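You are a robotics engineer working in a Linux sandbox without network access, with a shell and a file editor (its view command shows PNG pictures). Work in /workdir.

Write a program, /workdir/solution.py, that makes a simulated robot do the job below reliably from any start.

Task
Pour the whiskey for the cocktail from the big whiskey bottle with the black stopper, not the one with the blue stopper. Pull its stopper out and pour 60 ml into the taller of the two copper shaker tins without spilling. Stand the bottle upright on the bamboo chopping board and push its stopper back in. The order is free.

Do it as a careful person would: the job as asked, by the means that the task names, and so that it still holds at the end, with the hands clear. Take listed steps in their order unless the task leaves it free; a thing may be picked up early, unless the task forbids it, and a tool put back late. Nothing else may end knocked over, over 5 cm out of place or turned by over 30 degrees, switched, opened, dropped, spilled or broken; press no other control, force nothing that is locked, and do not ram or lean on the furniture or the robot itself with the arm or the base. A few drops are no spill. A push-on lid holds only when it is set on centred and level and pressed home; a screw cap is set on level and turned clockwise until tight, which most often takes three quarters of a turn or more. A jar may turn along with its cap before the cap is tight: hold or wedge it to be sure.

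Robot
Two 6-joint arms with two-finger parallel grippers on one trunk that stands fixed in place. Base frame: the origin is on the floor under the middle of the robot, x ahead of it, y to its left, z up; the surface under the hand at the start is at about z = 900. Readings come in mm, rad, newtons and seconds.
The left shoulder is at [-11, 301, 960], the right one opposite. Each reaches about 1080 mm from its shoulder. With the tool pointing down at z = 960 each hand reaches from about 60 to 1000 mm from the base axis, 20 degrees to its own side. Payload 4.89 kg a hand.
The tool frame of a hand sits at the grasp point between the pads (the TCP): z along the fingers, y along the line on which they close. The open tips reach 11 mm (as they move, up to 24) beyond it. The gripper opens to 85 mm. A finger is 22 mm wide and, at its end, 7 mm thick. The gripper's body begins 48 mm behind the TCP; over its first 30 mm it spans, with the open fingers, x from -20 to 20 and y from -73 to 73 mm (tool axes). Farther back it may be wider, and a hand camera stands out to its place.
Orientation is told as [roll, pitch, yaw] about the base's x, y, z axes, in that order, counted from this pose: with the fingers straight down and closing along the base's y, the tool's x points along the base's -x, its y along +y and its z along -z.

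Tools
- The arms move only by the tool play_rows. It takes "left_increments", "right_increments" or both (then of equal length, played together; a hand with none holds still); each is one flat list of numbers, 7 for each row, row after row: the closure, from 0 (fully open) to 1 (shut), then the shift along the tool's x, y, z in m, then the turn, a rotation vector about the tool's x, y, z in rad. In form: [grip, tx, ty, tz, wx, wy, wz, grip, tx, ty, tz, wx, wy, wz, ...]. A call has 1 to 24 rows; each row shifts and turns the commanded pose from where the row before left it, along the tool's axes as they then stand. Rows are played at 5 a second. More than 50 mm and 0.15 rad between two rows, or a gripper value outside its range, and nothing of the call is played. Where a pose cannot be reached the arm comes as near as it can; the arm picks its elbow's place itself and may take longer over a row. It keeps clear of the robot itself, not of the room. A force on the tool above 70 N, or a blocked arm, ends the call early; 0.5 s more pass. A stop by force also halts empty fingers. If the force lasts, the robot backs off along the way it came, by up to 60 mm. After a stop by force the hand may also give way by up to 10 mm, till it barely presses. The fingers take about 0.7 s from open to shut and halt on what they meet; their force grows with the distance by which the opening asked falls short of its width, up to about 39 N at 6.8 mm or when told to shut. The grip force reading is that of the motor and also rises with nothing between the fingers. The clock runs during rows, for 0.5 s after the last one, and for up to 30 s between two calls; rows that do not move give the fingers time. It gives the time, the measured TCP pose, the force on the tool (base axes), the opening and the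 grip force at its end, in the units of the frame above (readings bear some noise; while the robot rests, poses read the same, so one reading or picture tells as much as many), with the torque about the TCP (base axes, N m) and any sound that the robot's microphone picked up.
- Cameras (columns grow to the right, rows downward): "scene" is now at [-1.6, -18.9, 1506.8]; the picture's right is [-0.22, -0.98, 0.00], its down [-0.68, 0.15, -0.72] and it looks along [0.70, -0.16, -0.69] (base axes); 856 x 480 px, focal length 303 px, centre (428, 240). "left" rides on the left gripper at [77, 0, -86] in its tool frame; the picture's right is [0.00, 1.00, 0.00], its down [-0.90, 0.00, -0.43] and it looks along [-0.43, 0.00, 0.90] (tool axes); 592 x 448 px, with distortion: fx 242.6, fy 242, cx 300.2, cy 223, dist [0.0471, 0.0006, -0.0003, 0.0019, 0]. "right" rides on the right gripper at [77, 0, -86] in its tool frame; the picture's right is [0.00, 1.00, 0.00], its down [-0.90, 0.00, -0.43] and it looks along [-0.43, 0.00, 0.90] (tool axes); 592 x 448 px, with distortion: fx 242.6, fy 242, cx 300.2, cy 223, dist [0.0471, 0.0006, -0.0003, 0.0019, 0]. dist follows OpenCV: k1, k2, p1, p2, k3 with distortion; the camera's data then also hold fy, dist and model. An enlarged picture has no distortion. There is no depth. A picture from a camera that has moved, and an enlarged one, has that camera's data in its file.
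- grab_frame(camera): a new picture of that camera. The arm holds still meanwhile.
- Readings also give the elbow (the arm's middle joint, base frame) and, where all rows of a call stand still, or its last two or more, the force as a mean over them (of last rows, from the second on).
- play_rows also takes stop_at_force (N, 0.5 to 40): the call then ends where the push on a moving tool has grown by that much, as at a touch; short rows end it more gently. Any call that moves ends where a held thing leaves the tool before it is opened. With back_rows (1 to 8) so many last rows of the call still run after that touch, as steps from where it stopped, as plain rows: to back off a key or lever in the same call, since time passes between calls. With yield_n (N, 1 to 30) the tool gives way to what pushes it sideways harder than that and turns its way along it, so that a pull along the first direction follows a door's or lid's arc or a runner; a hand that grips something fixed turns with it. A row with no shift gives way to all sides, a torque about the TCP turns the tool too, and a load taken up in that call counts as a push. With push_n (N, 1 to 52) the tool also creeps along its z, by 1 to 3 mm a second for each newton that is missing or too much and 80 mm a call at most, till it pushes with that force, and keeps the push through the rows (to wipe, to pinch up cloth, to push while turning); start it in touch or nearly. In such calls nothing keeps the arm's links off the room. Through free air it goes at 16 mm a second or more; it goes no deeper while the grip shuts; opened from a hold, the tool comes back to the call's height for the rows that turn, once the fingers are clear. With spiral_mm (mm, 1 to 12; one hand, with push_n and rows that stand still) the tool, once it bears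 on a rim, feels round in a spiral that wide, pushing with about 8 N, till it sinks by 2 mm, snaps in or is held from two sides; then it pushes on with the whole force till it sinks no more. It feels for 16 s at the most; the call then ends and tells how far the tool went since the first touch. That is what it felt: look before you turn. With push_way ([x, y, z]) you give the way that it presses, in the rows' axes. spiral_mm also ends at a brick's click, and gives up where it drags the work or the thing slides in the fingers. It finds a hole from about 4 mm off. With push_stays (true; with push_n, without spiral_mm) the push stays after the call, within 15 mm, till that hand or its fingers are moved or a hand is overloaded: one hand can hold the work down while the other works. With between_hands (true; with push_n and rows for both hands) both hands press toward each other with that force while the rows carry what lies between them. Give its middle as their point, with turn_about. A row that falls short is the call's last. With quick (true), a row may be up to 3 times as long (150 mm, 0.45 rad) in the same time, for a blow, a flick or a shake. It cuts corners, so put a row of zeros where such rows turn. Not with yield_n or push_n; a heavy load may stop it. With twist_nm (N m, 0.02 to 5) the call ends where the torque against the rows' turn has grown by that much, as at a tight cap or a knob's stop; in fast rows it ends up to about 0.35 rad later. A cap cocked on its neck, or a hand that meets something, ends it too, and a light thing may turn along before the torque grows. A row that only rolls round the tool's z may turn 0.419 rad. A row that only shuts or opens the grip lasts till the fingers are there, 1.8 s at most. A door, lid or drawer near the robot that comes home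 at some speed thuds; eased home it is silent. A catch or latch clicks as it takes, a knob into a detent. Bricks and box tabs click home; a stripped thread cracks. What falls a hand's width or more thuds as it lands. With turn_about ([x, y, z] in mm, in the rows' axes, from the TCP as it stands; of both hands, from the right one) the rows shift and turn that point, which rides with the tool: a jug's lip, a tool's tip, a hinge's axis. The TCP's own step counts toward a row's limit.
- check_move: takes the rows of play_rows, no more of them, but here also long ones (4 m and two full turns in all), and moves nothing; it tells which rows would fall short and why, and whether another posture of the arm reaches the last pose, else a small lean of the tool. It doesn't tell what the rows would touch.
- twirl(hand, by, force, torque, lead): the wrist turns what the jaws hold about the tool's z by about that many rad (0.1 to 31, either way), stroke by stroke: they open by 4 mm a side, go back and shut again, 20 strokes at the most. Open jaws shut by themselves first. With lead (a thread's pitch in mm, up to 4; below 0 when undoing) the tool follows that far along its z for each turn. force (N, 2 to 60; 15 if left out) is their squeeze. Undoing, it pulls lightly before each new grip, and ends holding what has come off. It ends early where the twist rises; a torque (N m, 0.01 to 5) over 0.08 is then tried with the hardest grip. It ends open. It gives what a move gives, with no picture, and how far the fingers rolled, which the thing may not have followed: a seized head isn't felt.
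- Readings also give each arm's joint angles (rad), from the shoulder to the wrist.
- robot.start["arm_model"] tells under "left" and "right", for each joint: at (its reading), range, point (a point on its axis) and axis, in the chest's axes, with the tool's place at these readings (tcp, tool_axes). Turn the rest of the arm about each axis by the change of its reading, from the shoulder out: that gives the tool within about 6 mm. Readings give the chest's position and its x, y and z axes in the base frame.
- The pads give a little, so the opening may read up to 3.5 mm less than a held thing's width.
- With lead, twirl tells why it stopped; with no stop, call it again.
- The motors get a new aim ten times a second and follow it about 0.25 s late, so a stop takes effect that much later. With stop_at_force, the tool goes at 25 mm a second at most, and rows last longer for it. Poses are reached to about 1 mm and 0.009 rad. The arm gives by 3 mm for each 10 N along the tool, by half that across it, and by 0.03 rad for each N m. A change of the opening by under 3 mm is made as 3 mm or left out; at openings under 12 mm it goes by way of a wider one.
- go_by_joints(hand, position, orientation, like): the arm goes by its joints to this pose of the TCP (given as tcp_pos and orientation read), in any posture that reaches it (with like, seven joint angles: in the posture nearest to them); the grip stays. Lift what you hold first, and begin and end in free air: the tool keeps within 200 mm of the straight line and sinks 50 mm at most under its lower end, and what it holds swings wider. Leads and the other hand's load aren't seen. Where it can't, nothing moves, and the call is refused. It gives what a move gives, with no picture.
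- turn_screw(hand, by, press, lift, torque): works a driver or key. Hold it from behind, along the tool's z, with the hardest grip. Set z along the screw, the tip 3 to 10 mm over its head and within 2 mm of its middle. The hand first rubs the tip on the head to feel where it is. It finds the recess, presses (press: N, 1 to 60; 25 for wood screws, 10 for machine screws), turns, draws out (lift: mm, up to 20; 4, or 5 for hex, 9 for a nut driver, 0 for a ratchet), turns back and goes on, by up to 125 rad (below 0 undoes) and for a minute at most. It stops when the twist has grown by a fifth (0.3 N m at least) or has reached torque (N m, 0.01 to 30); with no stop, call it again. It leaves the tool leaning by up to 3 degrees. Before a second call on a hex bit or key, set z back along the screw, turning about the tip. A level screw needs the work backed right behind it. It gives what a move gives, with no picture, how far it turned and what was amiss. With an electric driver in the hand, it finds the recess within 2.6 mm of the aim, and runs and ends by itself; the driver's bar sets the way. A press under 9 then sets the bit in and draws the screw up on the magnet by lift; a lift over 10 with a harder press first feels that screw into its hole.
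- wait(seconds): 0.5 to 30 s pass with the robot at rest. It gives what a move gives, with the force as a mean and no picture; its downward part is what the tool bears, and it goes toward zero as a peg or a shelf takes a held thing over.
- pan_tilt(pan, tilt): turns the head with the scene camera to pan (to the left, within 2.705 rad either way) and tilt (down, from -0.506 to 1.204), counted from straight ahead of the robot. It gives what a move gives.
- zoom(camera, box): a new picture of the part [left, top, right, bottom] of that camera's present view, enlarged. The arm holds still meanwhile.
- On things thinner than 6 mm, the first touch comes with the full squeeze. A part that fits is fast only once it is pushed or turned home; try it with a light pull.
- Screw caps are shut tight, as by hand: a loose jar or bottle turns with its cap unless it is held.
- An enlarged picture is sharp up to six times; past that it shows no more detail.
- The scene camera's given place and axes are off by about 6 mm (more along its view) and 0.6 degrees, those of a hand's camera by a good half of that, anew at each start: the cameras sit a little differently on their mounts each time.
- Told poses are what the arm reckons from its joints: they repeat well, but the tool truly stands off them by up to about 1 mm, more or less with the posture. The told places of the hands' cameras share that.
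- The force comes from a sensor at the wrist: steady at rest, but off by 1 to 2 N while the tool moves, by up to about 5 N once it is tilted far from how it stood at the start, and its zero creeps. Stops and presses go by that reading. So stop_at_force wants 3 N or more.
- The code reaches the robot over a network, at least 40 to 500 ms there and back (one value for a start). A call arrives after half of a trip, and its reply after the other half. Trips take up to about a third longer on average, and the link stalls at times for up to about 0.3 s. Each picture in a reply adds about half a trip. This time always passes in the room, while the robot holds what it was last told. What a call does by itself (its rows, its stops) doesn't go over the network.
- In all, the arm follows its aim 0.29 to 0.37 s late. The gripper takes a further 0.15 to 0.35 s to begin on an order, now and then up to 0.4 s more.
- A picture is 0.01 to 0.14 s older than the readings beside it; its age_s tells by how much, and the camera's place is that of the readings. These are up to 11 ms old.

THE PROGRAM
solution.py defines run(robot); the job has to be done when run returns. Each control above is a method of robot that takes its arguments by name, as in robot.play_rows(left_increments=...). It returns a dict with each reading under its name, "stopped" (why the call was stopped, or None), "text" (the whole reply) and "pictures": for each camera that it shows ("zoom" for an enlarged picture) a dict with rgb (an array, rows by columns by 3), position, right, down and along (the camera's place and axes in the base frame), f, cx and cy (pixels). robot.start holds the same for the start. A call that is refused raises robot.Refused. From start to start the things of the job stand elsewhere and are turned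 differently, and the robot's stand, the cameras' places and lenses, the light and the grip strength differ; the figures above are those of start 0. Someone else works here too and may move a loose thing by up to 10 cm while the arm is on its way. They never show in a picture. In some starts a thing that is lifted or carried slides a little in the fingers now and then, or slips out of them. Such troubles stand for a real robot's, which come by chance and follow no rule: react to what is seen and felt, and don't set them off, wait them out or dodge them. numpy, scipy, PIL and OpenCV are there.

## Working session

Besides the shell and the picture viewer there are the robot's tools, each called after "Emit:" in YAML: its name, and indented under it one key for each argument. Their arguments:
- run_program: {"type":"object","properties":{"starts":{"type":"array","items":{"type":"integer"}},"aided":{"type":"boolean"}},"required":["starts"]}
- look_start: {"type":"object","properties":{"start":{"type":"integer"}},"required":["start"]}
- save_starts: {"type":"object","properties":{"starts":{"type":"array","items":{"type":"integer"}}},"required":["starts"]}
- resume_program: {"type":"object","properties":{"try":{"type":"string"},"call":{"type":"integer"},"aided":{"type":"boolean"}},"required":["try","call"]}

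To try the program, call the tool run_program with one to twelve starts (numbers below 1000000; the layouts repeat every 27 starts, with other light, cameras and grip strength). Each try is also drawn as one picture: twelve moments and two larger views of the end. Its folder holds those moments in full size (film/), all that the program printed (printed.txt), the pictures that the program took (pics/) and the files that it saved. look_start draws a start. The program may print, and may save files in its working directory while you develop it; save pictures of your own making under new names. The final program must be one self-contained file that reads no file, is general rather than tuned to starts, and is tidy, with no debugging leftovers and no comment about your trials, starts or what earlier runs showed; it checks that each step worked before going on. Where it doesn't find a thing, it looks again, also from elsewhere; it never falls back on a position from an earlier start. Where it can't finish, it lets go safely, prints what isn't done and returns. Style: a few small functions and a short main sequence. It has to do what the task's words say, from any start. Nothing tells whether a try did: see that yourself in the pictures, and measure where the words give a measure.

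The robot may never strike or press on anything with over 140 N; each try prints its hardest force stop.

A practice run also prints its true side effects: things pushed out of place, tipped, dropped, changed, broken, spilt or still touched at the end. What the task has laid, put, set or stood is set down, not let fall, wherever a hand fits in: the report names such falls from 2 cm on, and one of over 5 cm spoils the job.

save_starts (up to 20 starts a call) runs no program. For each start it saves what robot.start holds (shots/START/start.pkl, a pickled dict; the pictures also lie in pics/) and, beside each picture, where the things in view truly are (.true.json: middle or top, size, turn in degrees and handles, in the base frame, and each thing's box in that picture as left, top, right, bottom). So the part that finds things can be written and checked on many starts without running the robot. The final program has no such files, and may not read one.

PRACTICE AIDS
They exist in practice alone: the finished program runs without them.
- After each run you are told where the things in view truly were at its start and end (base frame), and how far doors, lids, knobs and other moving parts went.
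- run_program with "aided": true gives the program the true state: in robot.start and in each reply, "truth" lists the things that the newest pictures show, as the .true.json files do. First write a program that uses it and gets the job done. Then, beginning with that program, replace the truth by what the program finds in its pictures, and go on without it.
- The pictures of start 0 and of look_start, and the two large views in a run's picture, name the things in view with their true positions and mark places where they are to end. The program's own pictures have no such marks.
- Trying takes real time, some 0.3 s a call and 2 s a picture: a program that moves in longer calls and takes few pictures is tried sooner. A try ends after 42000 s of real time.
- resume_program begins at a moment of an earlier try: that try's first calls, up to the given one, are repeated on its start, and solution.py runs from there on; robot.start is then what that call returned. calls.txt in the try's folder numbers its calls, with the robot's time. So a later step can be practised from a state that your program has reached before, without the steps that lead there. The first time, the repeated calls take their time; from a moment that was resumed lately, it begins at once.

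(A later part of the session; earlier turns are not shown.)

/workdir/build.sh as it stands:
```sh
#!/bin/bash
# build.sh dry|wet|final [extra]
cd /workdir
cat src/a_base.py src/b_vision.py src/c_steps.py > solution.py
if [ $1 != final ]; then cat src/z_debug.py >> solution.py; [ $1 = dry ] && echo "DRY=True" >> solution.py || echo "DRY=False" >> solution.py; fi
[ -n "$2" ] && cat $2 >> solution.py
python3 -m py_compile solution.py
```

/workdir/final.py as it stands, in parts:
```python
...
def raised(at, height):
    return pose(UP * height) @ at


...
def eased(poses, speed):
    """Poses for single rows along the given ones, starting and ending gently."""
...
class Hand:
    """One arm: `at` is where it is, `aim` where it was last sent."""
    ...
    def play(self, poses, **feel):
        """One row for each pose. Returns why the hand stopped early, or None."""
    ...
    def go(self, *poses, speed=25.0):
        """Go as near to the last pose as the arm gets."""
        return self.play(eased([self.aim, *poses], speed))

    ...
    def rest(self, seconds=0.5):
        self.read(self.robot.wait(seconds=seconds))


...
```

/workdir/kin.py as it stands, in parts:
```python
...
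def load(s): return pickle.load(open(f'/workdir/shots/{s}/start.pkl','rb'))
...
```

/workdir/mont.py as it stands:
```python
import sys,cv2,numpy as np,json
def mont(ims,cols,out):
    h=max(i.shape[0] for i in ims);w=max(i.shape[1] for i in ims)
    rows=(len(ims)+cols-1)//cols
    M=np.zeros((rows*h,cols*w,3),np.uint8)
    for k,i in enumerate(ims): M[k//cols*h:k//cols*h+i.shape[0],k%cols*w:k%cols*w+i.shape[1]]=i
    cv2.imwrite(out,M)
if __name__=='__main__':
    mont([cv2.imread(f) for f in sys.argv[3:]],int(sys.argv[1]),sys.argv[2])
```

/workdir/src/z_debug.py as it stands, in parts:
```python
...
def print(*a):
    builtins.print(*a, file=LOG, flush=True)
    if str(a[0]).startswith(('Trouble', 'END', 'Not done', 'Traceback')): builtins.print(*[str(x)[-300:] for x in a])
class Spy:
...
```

```bash
cd /workdir && cat > extra.py <<'EOF'
def run(robot):
    SPY.append(Spy(robot)); r = SPY[0]
    left = Hand(r, 'left'); left.closure = 1.0
    P = builtins.print
    P('start', left.at[:3,3], left.force, left.gap, robot.start['left_orientation'], robot.start['left_joint angles'])
    def truth():
        r.pan_tilt(pan=0.2, tilt=0.9); r.grab_frame(camera='scene'); t = r.truth.get('rye whiskey bottle'); P('  truth', t and (t['centre'], t['tilt'], t['yaw']))
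    truth()
    left.rest(); P('hanging', left.force)
    goal = raised(left.aim, -130)
    for g, speed in ((raised(left.aim, -80), 5), (goal, 2), (goal, 2), (goal, 2)):
        s = left.play(eased([left.aim, g], speed), stop_at_force=5)
        P('feel', s and s[:150], left.at[:3,3], left.force, left.gap)
        if s:
            s = left.go(raised(left.aim, -2.5)); P('  go', s and s[:150], left.at[:3,3], left.force)
            left.rest(); P('  rest', left.at[:3,3], left.force, r.r['left_moment'])
            truth()
EOF
./build.sh wet extra.py
```

```text
(no output)
```

Emit:
resume_program:
  try: "037_start207"
  call: 129
  aided: true

```text
start 207: the program ran to its end; ended at 229 s after 19 calls; force stops 0; side effects: whiskey rye is still touched; whiskey rye/cap is still touched; picture: runs/039_start207/film.png
truly, at the start (base frame, mm): rye whiskey bottle middle [600.0, -89.0, 1029.0], turned 129.0 degrees; large copper shaker tin middle [367.0, -188.0, 988.0], turned 36.0 degrees; chopping board top [478.0, 192.0, 918.0], turned 88.0 degrees; cork stopper middle [600.0, -89.0, 1158.0], turned 129.0 degrees; bitters cap middle [520.0, -96.0, 1062.0], turned 112.0 degrees; cork stopper middle [704.0, -159.0, 1158.0], turned 142.0 degrees; bitters bottle middle [520.0, -96.0, 984.0], turned 112.0 degrees; half-lifted orange peel middle [518.0, 213.0, 968.0], turned 90.0 degrees; gilt glass mug middle [536.0, -294.0, 946.0], turned 18.0 degrees; part-peeled orange middle [491.0, 237.0, 955.0], turned 90.0 degrees; torn orange end middle [432.0, -17.0, 917.0], turned 90.0 degrees; gilt rocks glass middle [385.0, -400.0, 946.0], turned 110.0 degrees; bamboo chopping board middle [478.0, 192.0, 909.0], turned 88.0 degrees; tall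 copper jigger middle [500.0, -465.0, 961.0], turned 90.0 degrees; orange peel middle [551.0, 201.0, 923.0]; wheat whiskey bottle middle [704.0, -159.0, 1029.0], turned 142.0 degrees
truly, at the end (base frame, mm): rye whiskey bottle middle [439.0, 105.0, 1049.0], turned 114.0 degrees; large copper shaker tin middle [367.0, -188.0, 988.0], turned 36.0 degrees; chopping board top [478.0, 192.0, 918.0], turned 88.0 degrees; cork stopper middle [419.0, -368.0, 1307.0], turned 177.0 degrees; half-lifted orange peel middle [518.0, 213.0, 968.0], turned 90.0 degrees; part-peeled orange middle [491.0, 237.0, 955.0], turned 90.0 degrees; bamboo chopping board middle [478.0, 192.0, 909.0], turned 88.0 degrees; orange peel middle [551.0, 201.0, 923.0]; torn orange end middle [432.0, -17.0, 917.0], turned 90.0 degrees; bitters cap middle [520.0, -96.0, 1062.0], turned 112.0 degrees; bitters bottle middle [520.0, -96.0, 984.0], turned 112.0 degrees; tall copper jigger middle [500.0, -465.0, 961.0], turned 90.0 degrees; cork stopper middle [704.0, -159.0, 1158.0], turned 142.0 degrees; small copper shaker tin middle [375.0, -515.0, 964.0], turned 90.0 degrees; gilt rocks glass middle [385.0, -400.0, 946.0], turned 110.0 degrees; black muddler middle [490.0, -575.0, 1004.0], turned 90.0 degrees
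truly, parts that move: syrup pump slides from 0 (shut) to 13 (open) mm: -0 at the start, -0 to -0 on the way, -0 at the end
start [ 429.8  147.2 1144.9] [  1.8   0.6 -10.9] 56.9 [-0.475, -1.513, -0.638] [-0.312, -0.059, 0.0, 2.59, 3.758, 0.152, -0.314]
  truth ([447.0, 112.0, 1157.0], 4, 115.0)
hanging [  1.8   0.6 -10.9]
feel None [ 429.6  147.1 1064.5] [  1.8   0.7 -10.9] 56.9
feel stopped in row 14 (left hand): the arm was blocked (forearm on something outside); the commanded pose is now the measured one [ 429.5  146.2 1043. ] [  1.6   0.8 -11.2] 56.9
  go stopped in row 3 (left hand): the arm was blocked (forearm on something outside); the commanded pose is now the measured one [ 428.4  145.3 1043.2] [-0.1  1.2 -8. ]
  rest [ 430.   144.  1041.4] [  1.9   0.6 -10.9] [0.05, 0.19, -0.21]
  truth ([447.0, 109.0, 1054.0], 5, 115.0)
feel stopped in row 3 (left hand): the arm was blocked (forearm on something outside); the commanded pose is now the measured one [ 424.   143.3 1049.8] [  1.9   0.9 -10.9] 56.9
  go None [ 424.3  142.1 1046.7] [  1.9   0.8 -10.9]
  rest [ 424.3  142.1 1046.7] [  2.    0.6 -11. ] [0.06, 0.2, -0.18]
  truth ([442.0, 107.0, 1059.0], 5, 115.0)
feel stopped in row 8 (left hand): the force on the tool changed by as much as was asked; the commanded pose now lies on the row's line, as far along as th [ 424.6  142.2 1037.5] [ 1.3  2.8 -0.4] 56.9
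  go stopped in row 3 (left hand): the arm was blocked (forearm on something outside); the commanded pose is now the measured one [ 425.4  142.5 1037.4] [ 1.3  3.7 -7.8]
  rest [ 424.   140.  1035.4] [ 0.7  1.5 -6.4] [-0.13, 0.06, -0.2]
  truth ([440.0, 105.0, 1050.0], 3, 115.0)
```

View /workdir/runs/039_start207/film.png

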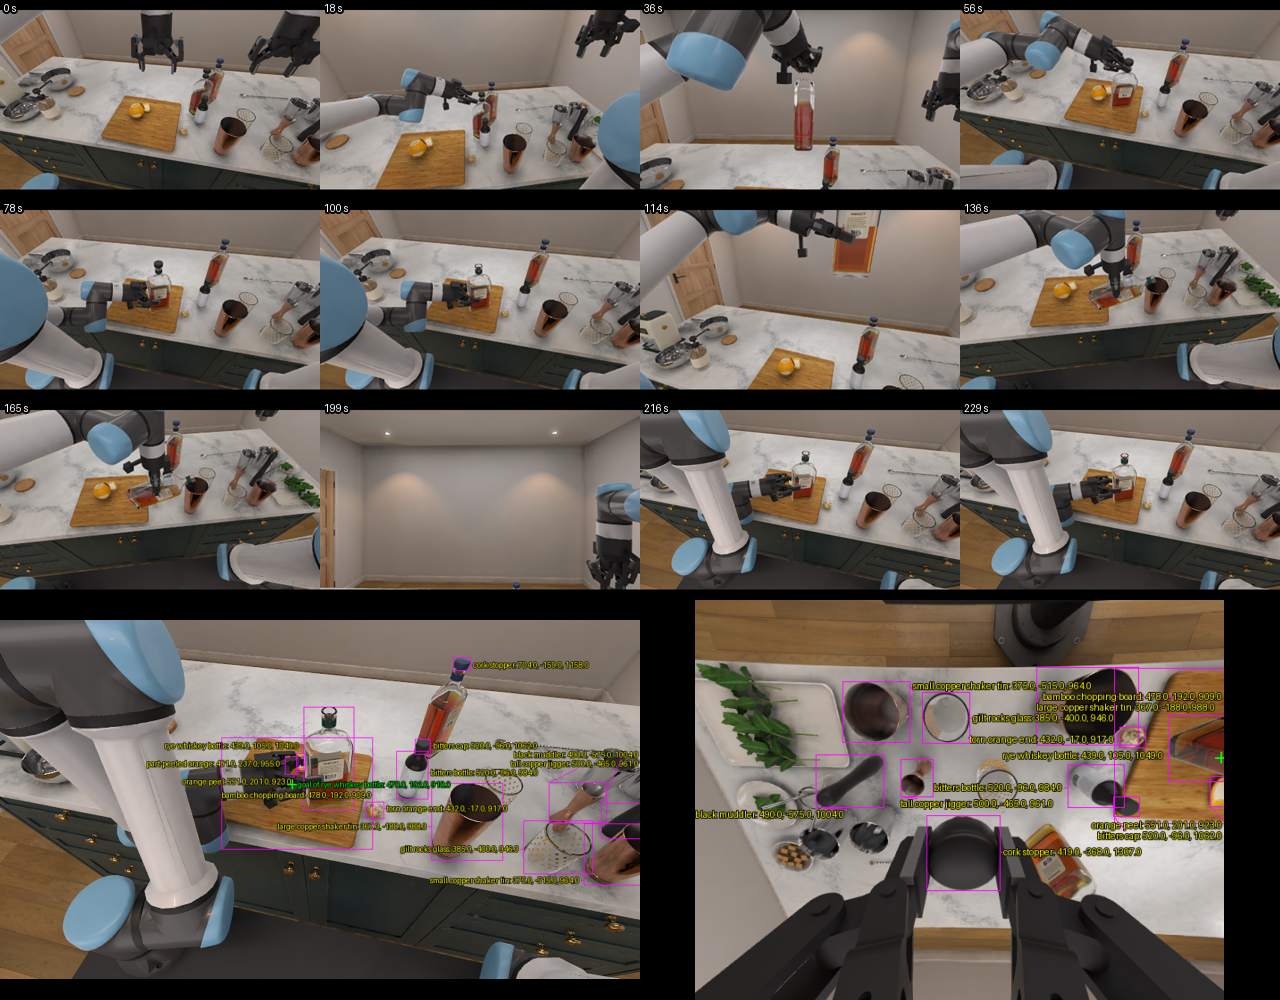

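```bash
cd /workdir && cp final.py solution.py; grep -l "blocked" runs/0[2-3]*/log.txt; grep -h "blocked" runs/0[2-3]*/log.txt | cut -c1-260 | head -30; python3 - <<'EOF'
import pickle,glob
f=sorted(glob.glob('/workdir/shots/*/start.pkl'))[0]
s=pickle.load(open(f,'rb'))
import pprint; pprint.pprint(s['arm_model']['left'],width=200)
EOF
```

```text
runs/039_start207/log.txt
   #5 t=211.3 play_rows {'stop_at_force': 5} left [429.5, 146.2, 1043.0] F [1.6, 0.8, -11.2] gap 56.9 {'stopped': 'stopped in row 14 (left hand): the arm was blocked (forearm on something outside); the commanded pose is now the measured one', 'the left forearm
   #6 t=212.8 play_rows {} left [428.4, 145.3, 1043.2] F [-0.1, 1.2, -8.0] gap 56.9 {'stopped': 'stopped in row 3 (left hand): the arm was blocked (forearm on something outside); the commanded pose is now the measured one', 'the left forearm leant on something
   #10 t=217.8 play_rows {'stop_at_force': 5} left [424.0, 143.3, 1049.8] F [1.9, 0.9, -10.9] gap 56.9 {'stopped': 'stopped in row 3 (left hand): the arm was blocked (forearm on something outside); the commanded pose is now the measured one', 'the left forearm
   #16 t=225.3 play_rows {} left [425.4, 142.5, 1037.4] F [1.3, 3.7, -7.8] gap 56.9 {'stopped': 'stopped in row 3 (left hand): the arm was blocked (forearm on something outside); the commanded pose is now the measured one', 'the left forearm leant on something
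   #17 t=227.6 wait {} right [419.6, -367.5, 1325.9] F [0.4, -0.2, -0.2] gap 34.7 {'stopped': 'stopped (left hand): the arm was blocked (forearm on something outside); the commanded pose is now the measured one', 'the left forearm leant on something, up to 73 
   #18 t=228.4 pan_tilt {} right [419.1, -367.1, 1326.2] F [0.5, -0.1, -0.1] gap 34.7 {'stopped': 'the robot was blocked; the commanded pose is now the measured one', 'the left forearm leant on something, up to 66 N': '', 'hardest press of base, trunk or arm s
{'at': [0.53739, -0.02566, 0.0, 1.22033, 1.1952, 1.57045, 0.53826],
 'axis': [[0.0, 0.0, -1.0], [0.5118, 0.8591, 0.0], [0.0, 0.0, 0.0], [0.5118, 0.8591, 0.0], [-0.5118, -0.8591, 0.0], [0.8591, -0.5118, 0.0005], [-0.0002, 0.0005, 1.0]],
 'point': [[60.0, 420.0, 0.0], [-10.6, 301.4, 0.0], [-10.6, 301.4, 0.0], [47.1, 419.6, 424.9], [360.3, 232.9, 568.8], [295.3, 123.8, 568.8], [381.2, 72.6, 468.9]],
 'range': [[-2.96706, 2.96706], [-1.65806, 1.95477], [0.0, 0.0], [0.03491, 2.86234], [-1.15192, 4.76475], [-2.96706, 2.96706], [-3.05433, 3.05433]],
 'slides': [False, False, False, False, False, False, False],
 'tcp': [381.2, 72.5, 326.9],
 'tool_axes': [[-1.0, -0.0009, -0.0002], [-0.0009, 1.0, -0.0005], [0.0002, -0.0005, -1.0]]}
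```

```bash
cd /workdir && cut -c1-700 runs/039_start207/log.txt; ls runs/039_start207/film; ls runs/037_start207/pics | head -80
```

```text
   #4 t=208.1 play_rows {'stop_at_force': 5} left [429.6, 147.1, 1064.5] F [1.8, 0.7, -10.9] gap 56.9 {}
   #5 t=211.3 play_rows {'stop_at_force': 5} left [429.5, 146.2, 1043.0] F [1.6, 0.8, -11.2] gap 56.9 {'stopped': 'stopped in row 14 (left hand): the arm was blocked (forearm on something outside); the commanded pose is now the measured one', 'the left forearm leant on something, up to 33 N': '', 'stops so far': 1}
   #6 t=212.8 play_rows {} left [428.4, 145.3, 1043.2] F [-0.1, 1.2, -8.0] gap 56.9 {'stopped': 'stopped in row 3 (left hand): the arm was blocked (forearm on something outside); the commanded pose is now the measured one', 'the left forearm leant on something, up to 75 N': '', 'hardest press of base, trunk or arm so far': '72 N', 'stops so far': 2}
   #7 t=214.4 wait {} right [420.1, -367.4, 1325.8] F [0.2, -0.1, -0.1] gap 34.7 {'the left forearm leant on something, up to 55 N': '', 'hardest press of base, trunk or arm so far': '72 N', 'stops so far': 2}
   #8 t=215.6 pan_tilt {} right [420.1, -367.4, 1325.8] F [0.1, -0.3, -0.1] gap 34.7 {'the left forearm leant on something, up to 27 N': '', 'hardest press of base, trunk or arm so far': '72 N', 'stops so far': 2}
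   #10 t=217.8 play_rows {'stop_at_force': 5} left [424.0, 143.3, 1049.8] F [1.9, 0.9, -10.9] gap 56.9 {'stopped': 'stopped in row 3 (left hand): the arm was blocked (forearm on something outside); the commanded pose is now the measured one', 'the left forearm leant on something, up to 69 N': '', 'hardest press of base, trunk or arm so far': '72 N', 'stops so far': 3}
   #11 t=219.1 play_rows {} left [424.3, 142.1, 1046.7] F [1.9, 0.8, -10.9] gap 56.9 {'hardest press of base, trunk or arm so far': '72 N', 'stops so far': 3}
   #12 t=220.3 wait {} right [420.8, -367.1, 1325.6] F [0.2, 0.3, -0.1] gap 34.7 {'hardest press of base, trunk or arm so far': '72 N', 'stops so far': 3}
   #13 t=221.4 pan_tilt {} right [420.8, -367.0, 1325.6] F [0.1, -0.1, -0.1] gap 34.7 {'hardest press of base, trunk or arm so far': '72 N', 'stops so far': 3}
   #15 t=223.9 play_rows {'stop_at_force': 5} left [424.6, 142.2, 1037.5] F [1.3, 2.8, -0.4] gap 56.9 {'stopped': 'stopped in row 8  touch', 'the left forearm leant on something, up to 58 N': '', 'hardest press of base, trunk or arm so far': '72 N', 'stops so far': 3}
   #16 t=225.3 play_rows {} left [425.4, 142.5, 1037.4] F [1.3, 3.7, -7.8] gap 56.9 {'stopped': 'stopped in row 3 (left hand): the arm was blocked (forearm on something outside); the commanded pose is now the measured one', 'the left forearm leant on something, up to 83 N': '', 'hardest press of base, trunk or arm so far': '83 N', 'stops so far': 4}
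   #17 t=227.6 wait {} right [419.6, -367.5, 1325.9] F [0.4, -0.2, -0.2] gap 34.7 {'stopped': 'stopped (left hand): the arm was blocked (forearm on something outside); the commanded pose is now the measured one', 'the left forearm leant on something, up to 73 N': '', 'hardest press of base, trunk or arm so far': '83 N', 'stops so far': 5, 'stopped (left hand)': 'the arm was blocked (forearm on something outsi
   #18 t=228.4 pan_tilt {} right [419.1, -367.1, 1326.2] F [0.5, -0.1, -0.1] gap 34.7 {'stopped': 'the robot was blocked; the commanded pose is now the measured one', 'the left forearm leant on something, up to 66 N': '', 'hardest press of base, trunk or arm so far': '83 N', 'stops so far': 6}
00_0s.png
01_18s.png
02_36s.png
03_56s.png
04_78s.png
05_100s.png
06_114s.png
07_136s.png
08_165s.png
09_199s.png
10_216s.png
11_229s.png
000_left.json
000_left.png
000_right.json
000_right.png
000_scene.json
000_scene.png
005_left.json
005_left.png
007_scene.json
007_scene.png
008_zoom.json
008_zoom.png
013_left.json
013_left.png
014_zoom.json
014_zoom.png
016_left.json
016_left.png
017_zoom.json
017_zoom.png
027_scene.json
027_scene.png
029_zoom.json
029_zoom.png
032_zoom.json
032_zoom.png
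034_zoom.json
034_zoom.png
037_scene.json
037_scene.png
056_left.json
056_left.png
057_zoom.json
057_zoom.png
071_right.json
071_right.png
073_right.json
073_right.png
078_scene.json
078_scene.png
079_zoom.json
079_zoom.png
082_scene.json
082_scene.png
084_zoom.json
084_zoom.png
086_right.json
086_right.png
090_scene.json
090_scene.png
091_zoom.json
091_zoom.png
092_right.json
092_right.png
095_scene.json
095_scene.png
096_zoom.json
096_zoom.png
097_right.json
097_right.png
103_scene.json
103_scene.png
105_zoom.json
105_zoom.png
108_scene.json
108_scene.png
110_zoom.json
110_zoom.png
112_right.json
112_right.png
116_scene.json
116_scene.png
117_zoom.json
117_zoom.png
118_right.json
118_right.png
124_scene.json
124_scene.png
126_zoom.json
126_zoom.png
```

```bash
cd /workdir && grep -h "leant" runs/0[0-3]*/log.txt | grep -v "#[0-9] \|#1[0-9] " | cut -c1-200 | head; grep -l "leant" runs/0[0-3]*/log.txt; python3 mont.py 3 m.png runs/037_start207/pics/{079,084,091,096,105,110,117,126}_zoom.png runs/039_start207/film/11_229s.png; sed -n 190,330p runs/037_start207/calls.txt | awk '{printf "%s:%s:%s ", $1,$2,$4}'
```

```text
runs/039_start207/log.txt
190:304.2:play_rows 191:305.1:play_rows 192:310.7:play_rows 193:312.3:play_rows 194:313.6:play_rows 195:313.7:grab_frame 196:315.4:pan_tilt 197:315.5:grab_frame 198:315.8:zoom 199:317.6:play_rows 200:317.8:check_move 201:321.6:play_rows 202:321.8:grab_frame 203:322.1:zoom 204:322.4:check_move 205:323.5:play_rows 206:324.8:play_rows 207:326.4:play_rows 208:327.3:play_rows 209:331.6:play_rows 210:333.0:play_rows 211:333.2:grab_frame 212:334.5:pan_tilt 213:334.6:grab_frame 214:334.9:zoom 215:336.7:play_rows 216:337.1:check_move 217:341.0:play_rows 218:341.1:grab_frame 219:341.5:zoom 220:341.7:check_move 221:342.9:play_rows 222:344.2:play_rows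 223:345.7:play_rows 224:346.6:play_rows 225:351.2:play_rows 226:352.5:play_rows 227:352.6:grab_frame 228:353.9:pan_tilt 229:354.1:grab_frame 230:354.3:zoom 231:356.4:play_rows 232:356.6:check_move 233:360.1:play_rows 234:360.2:grab_frame 235:360.6:zoom 236:360.8:check_move 237:362.2:play_rows 238:362.3:grab_frame 239:362.6:zoom 240:364.7:play_rows 241:364.8:grab_frame 242:365.2:zoom 243:366.6:play_rows 244:369.6:play_rows 245:371.3:play_rows 246:373.2:play_rows 247:373.4:check_move 248:376.7:play_rows 249:378.1:pan_tilt 250:378.2:grab_frame 251:380.7:play_rows 252:380.8:zoom 253:384.0:play_rows 254:384.1:zoom 255:388.0:play_rows 256:388.2:zoom 257:389.8:pan_tilt 258:390.0:grab_frame 259:390.4:check_move 260:390.6:check_move 261:390.7:check_move 262:390.9:check_move 263:391.0:check_move 264:391.2:check_move 265:391.3:check_move 266:391.5:check_move 267:391.6:check_move 268:391.8:check_move 269:391.9:check_move 270:392.1:check_move 271:392.2:check_move 272:392.4:check_move 273:392.5:check_move 274:392.7:check_move 275:392.9:check_move 276:393.0:check_move 277:393.2:check_move 278:393.3:check_move 279:393.5:check_move 280:393.7:check_move 281:393.8:check_move 282:393.9:check_move 283:394.1:check_move 284:394.2:check_move 285:394.4:check_move 286:394.6:check_move 287:394.7:check_move 288:394.9:check_move 289:395.0:check_move 290:395.2:check_move 291:395.3:check_move 292:395.5:check_move 293:395.6:check_move 294:395.8:check_move 295:395.9:check_move 296:396.1:check_move 297:396.3:check_move 298:396.4:check_move 299:401.9:play_rows 300:405.3:play_rows 301:406.4:wait 302:410.8:play_rows 303:414.9:play_rows 304:416.3:play_rows 305:417.4:wait 306:420.0:play_rows 307:421.5:play_rows 308:423.4:play_rows 309:425.4:play_rows 310:427.9:play_rows 311:428.0:grab_frame 312:428.4:zoom 313:430.6:play_rows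 314:434.6:play_rows 315:436.9:play_rows 316:438.2:play_rows 317:438.4:grab_frame 318:440.6:play_rows 319:440.8:grab_frame 320:442.8:play_rows 321:446.2:play_rows 322:447.7:pan_tilt 323:447.8:grab_frame 324:448.1:zoom 325:452.1:play_rows 326:453.5:pan_tilt 327:453.7:grab_frame 328:454.9:wait 329:455.1:zoom 330:456.5:play_rows 
```

View /workdir/m.png

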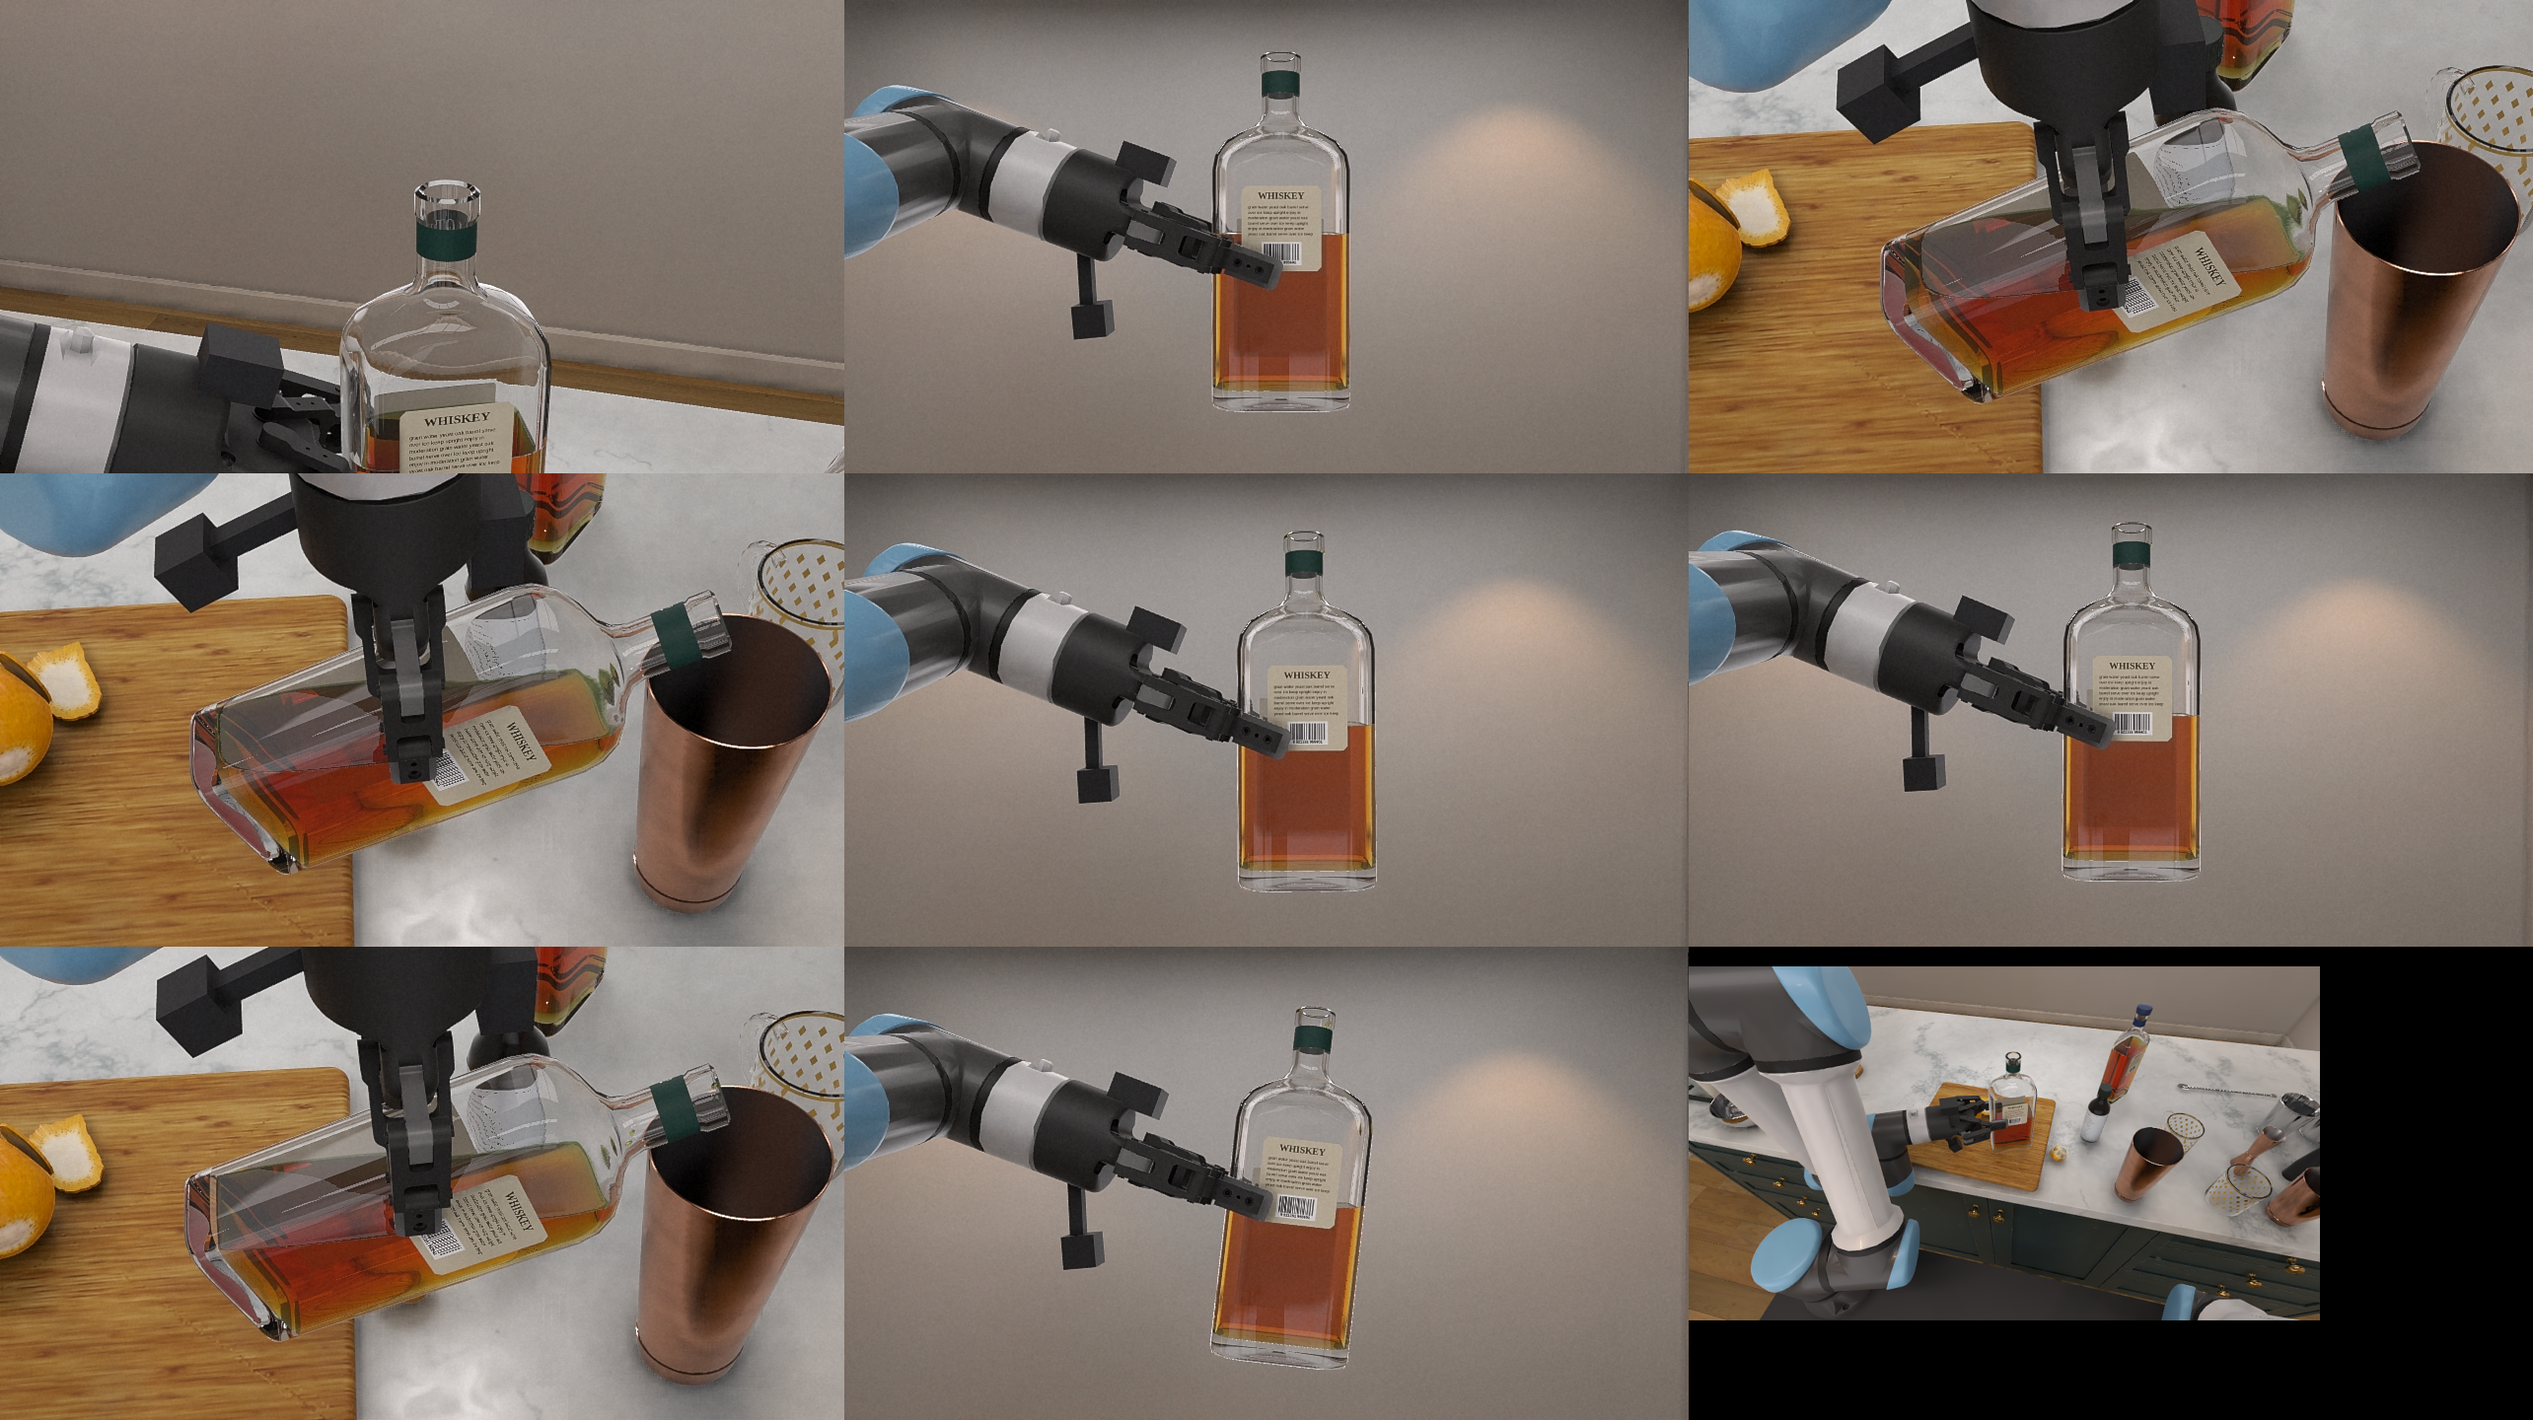

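```bash
cd /workdir && ls runs/037_start207/pics | grep png | sed -n 41,70p | tr '\n' ' '; sed -n 105,128p runs/037_start207/calls.txt | tr '\n' ';'; python3 - <<'EOF'
import json,glob
for f in sorted(glob.glob('/workdir/runs/037_start207/pics/1[0-9]*_zoom.json'))[:12]:
    d=json.load(open(f)); print(f[-13:],{k:v for k,v in d.items() if k in('time','taken','age_s')}, list(d)[:14])
EOF
```

```text
129_scene.png 131_zoom.png 134_scene.png 136_zoom.png 139_scene.png 141_zoom.png 144_scene.png 146_zoom.png 222_left.png 224_scene.png 225_zoom.png 229_left.png 230_zoom.png 239_left.png 241_scene.png 242_zoom.png 246_left.png 247_zoom.png 256_left.png 258_scene.png 259_zoom.png 263_left.png 264_zoom.png 267_left.png 268_zoom.png 270_left.png 271_zoom.png 280_scene.png 282_zoom.png 284_zoom.png 105 173.8 s grab_frame;106 175.0 s wait;107 175.2 s zoom;108 176.8 s play_rows;109 178.0 s pan_tilt;110 178.2 s grab_frame;111 179.4 s wait;112 179.6 s zoom;113 181.0 s play_rows;114 182.2 s pan_tilt;115 182.3 s grab_frame;116 183.6 s wait;117 183.7 s zoom;118 186.0 s play_rows;119 187.2 s pan_tilt;120 187.3 s grab_frame;121 188.5 s wait;122 188.7 s zoom;123 190.3 s play_rows;124 191.4 s pan_tilt;125 191.7 s grab_frame;126 192.9 s wait;127 193.1 s zoom;128 199.4 s play_rows;105_zoom.json {'age_s': 0.052} ['position', 'right', 'down', 'along', 'f', 'cx', 'cy', 'age_s']
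110_zoom.json {'age_s': 0.029} ['position', 'right', 'down', 'along', 'f', 'cx', 'cy', 'age_s']
117_zoom.json {'age_s': 0.043} ['position', 'right', 'down', 'along', 'f', 'cx', 'cy', 'age_s']
126_zoom.json {'age_s': 0.046} ['position', 'right', 'down', 'along', 'f', 'cx', 'cy', 'age_s']
131_zoom.json {'age_s': 0.05} ['position', 'right', 'down', 'along', 'f', 'cx', 'cy', 'age_s']
136_zoom.json {'age_s': 0.047} ['position', 'right', 'down', 'along', 'f', 'cx', 'cy', 'age_s']
141_zoom.json {'age_s': 0.054} ['position', 'right', 'down', 'along', 'f', 'cx', 'cy', 'age_s']
146_zoom.json {'age_s': 0.034} ['position', 'right', 'down', 'along', 'f', 'cx', 'cy', 'age_s']
```

```bash
cd /workdir && python3 mont.py 3 m.png runs/037_start207/pics/{126,131,136,141,146,225}_zoom.png
```

```text
(no output)
```

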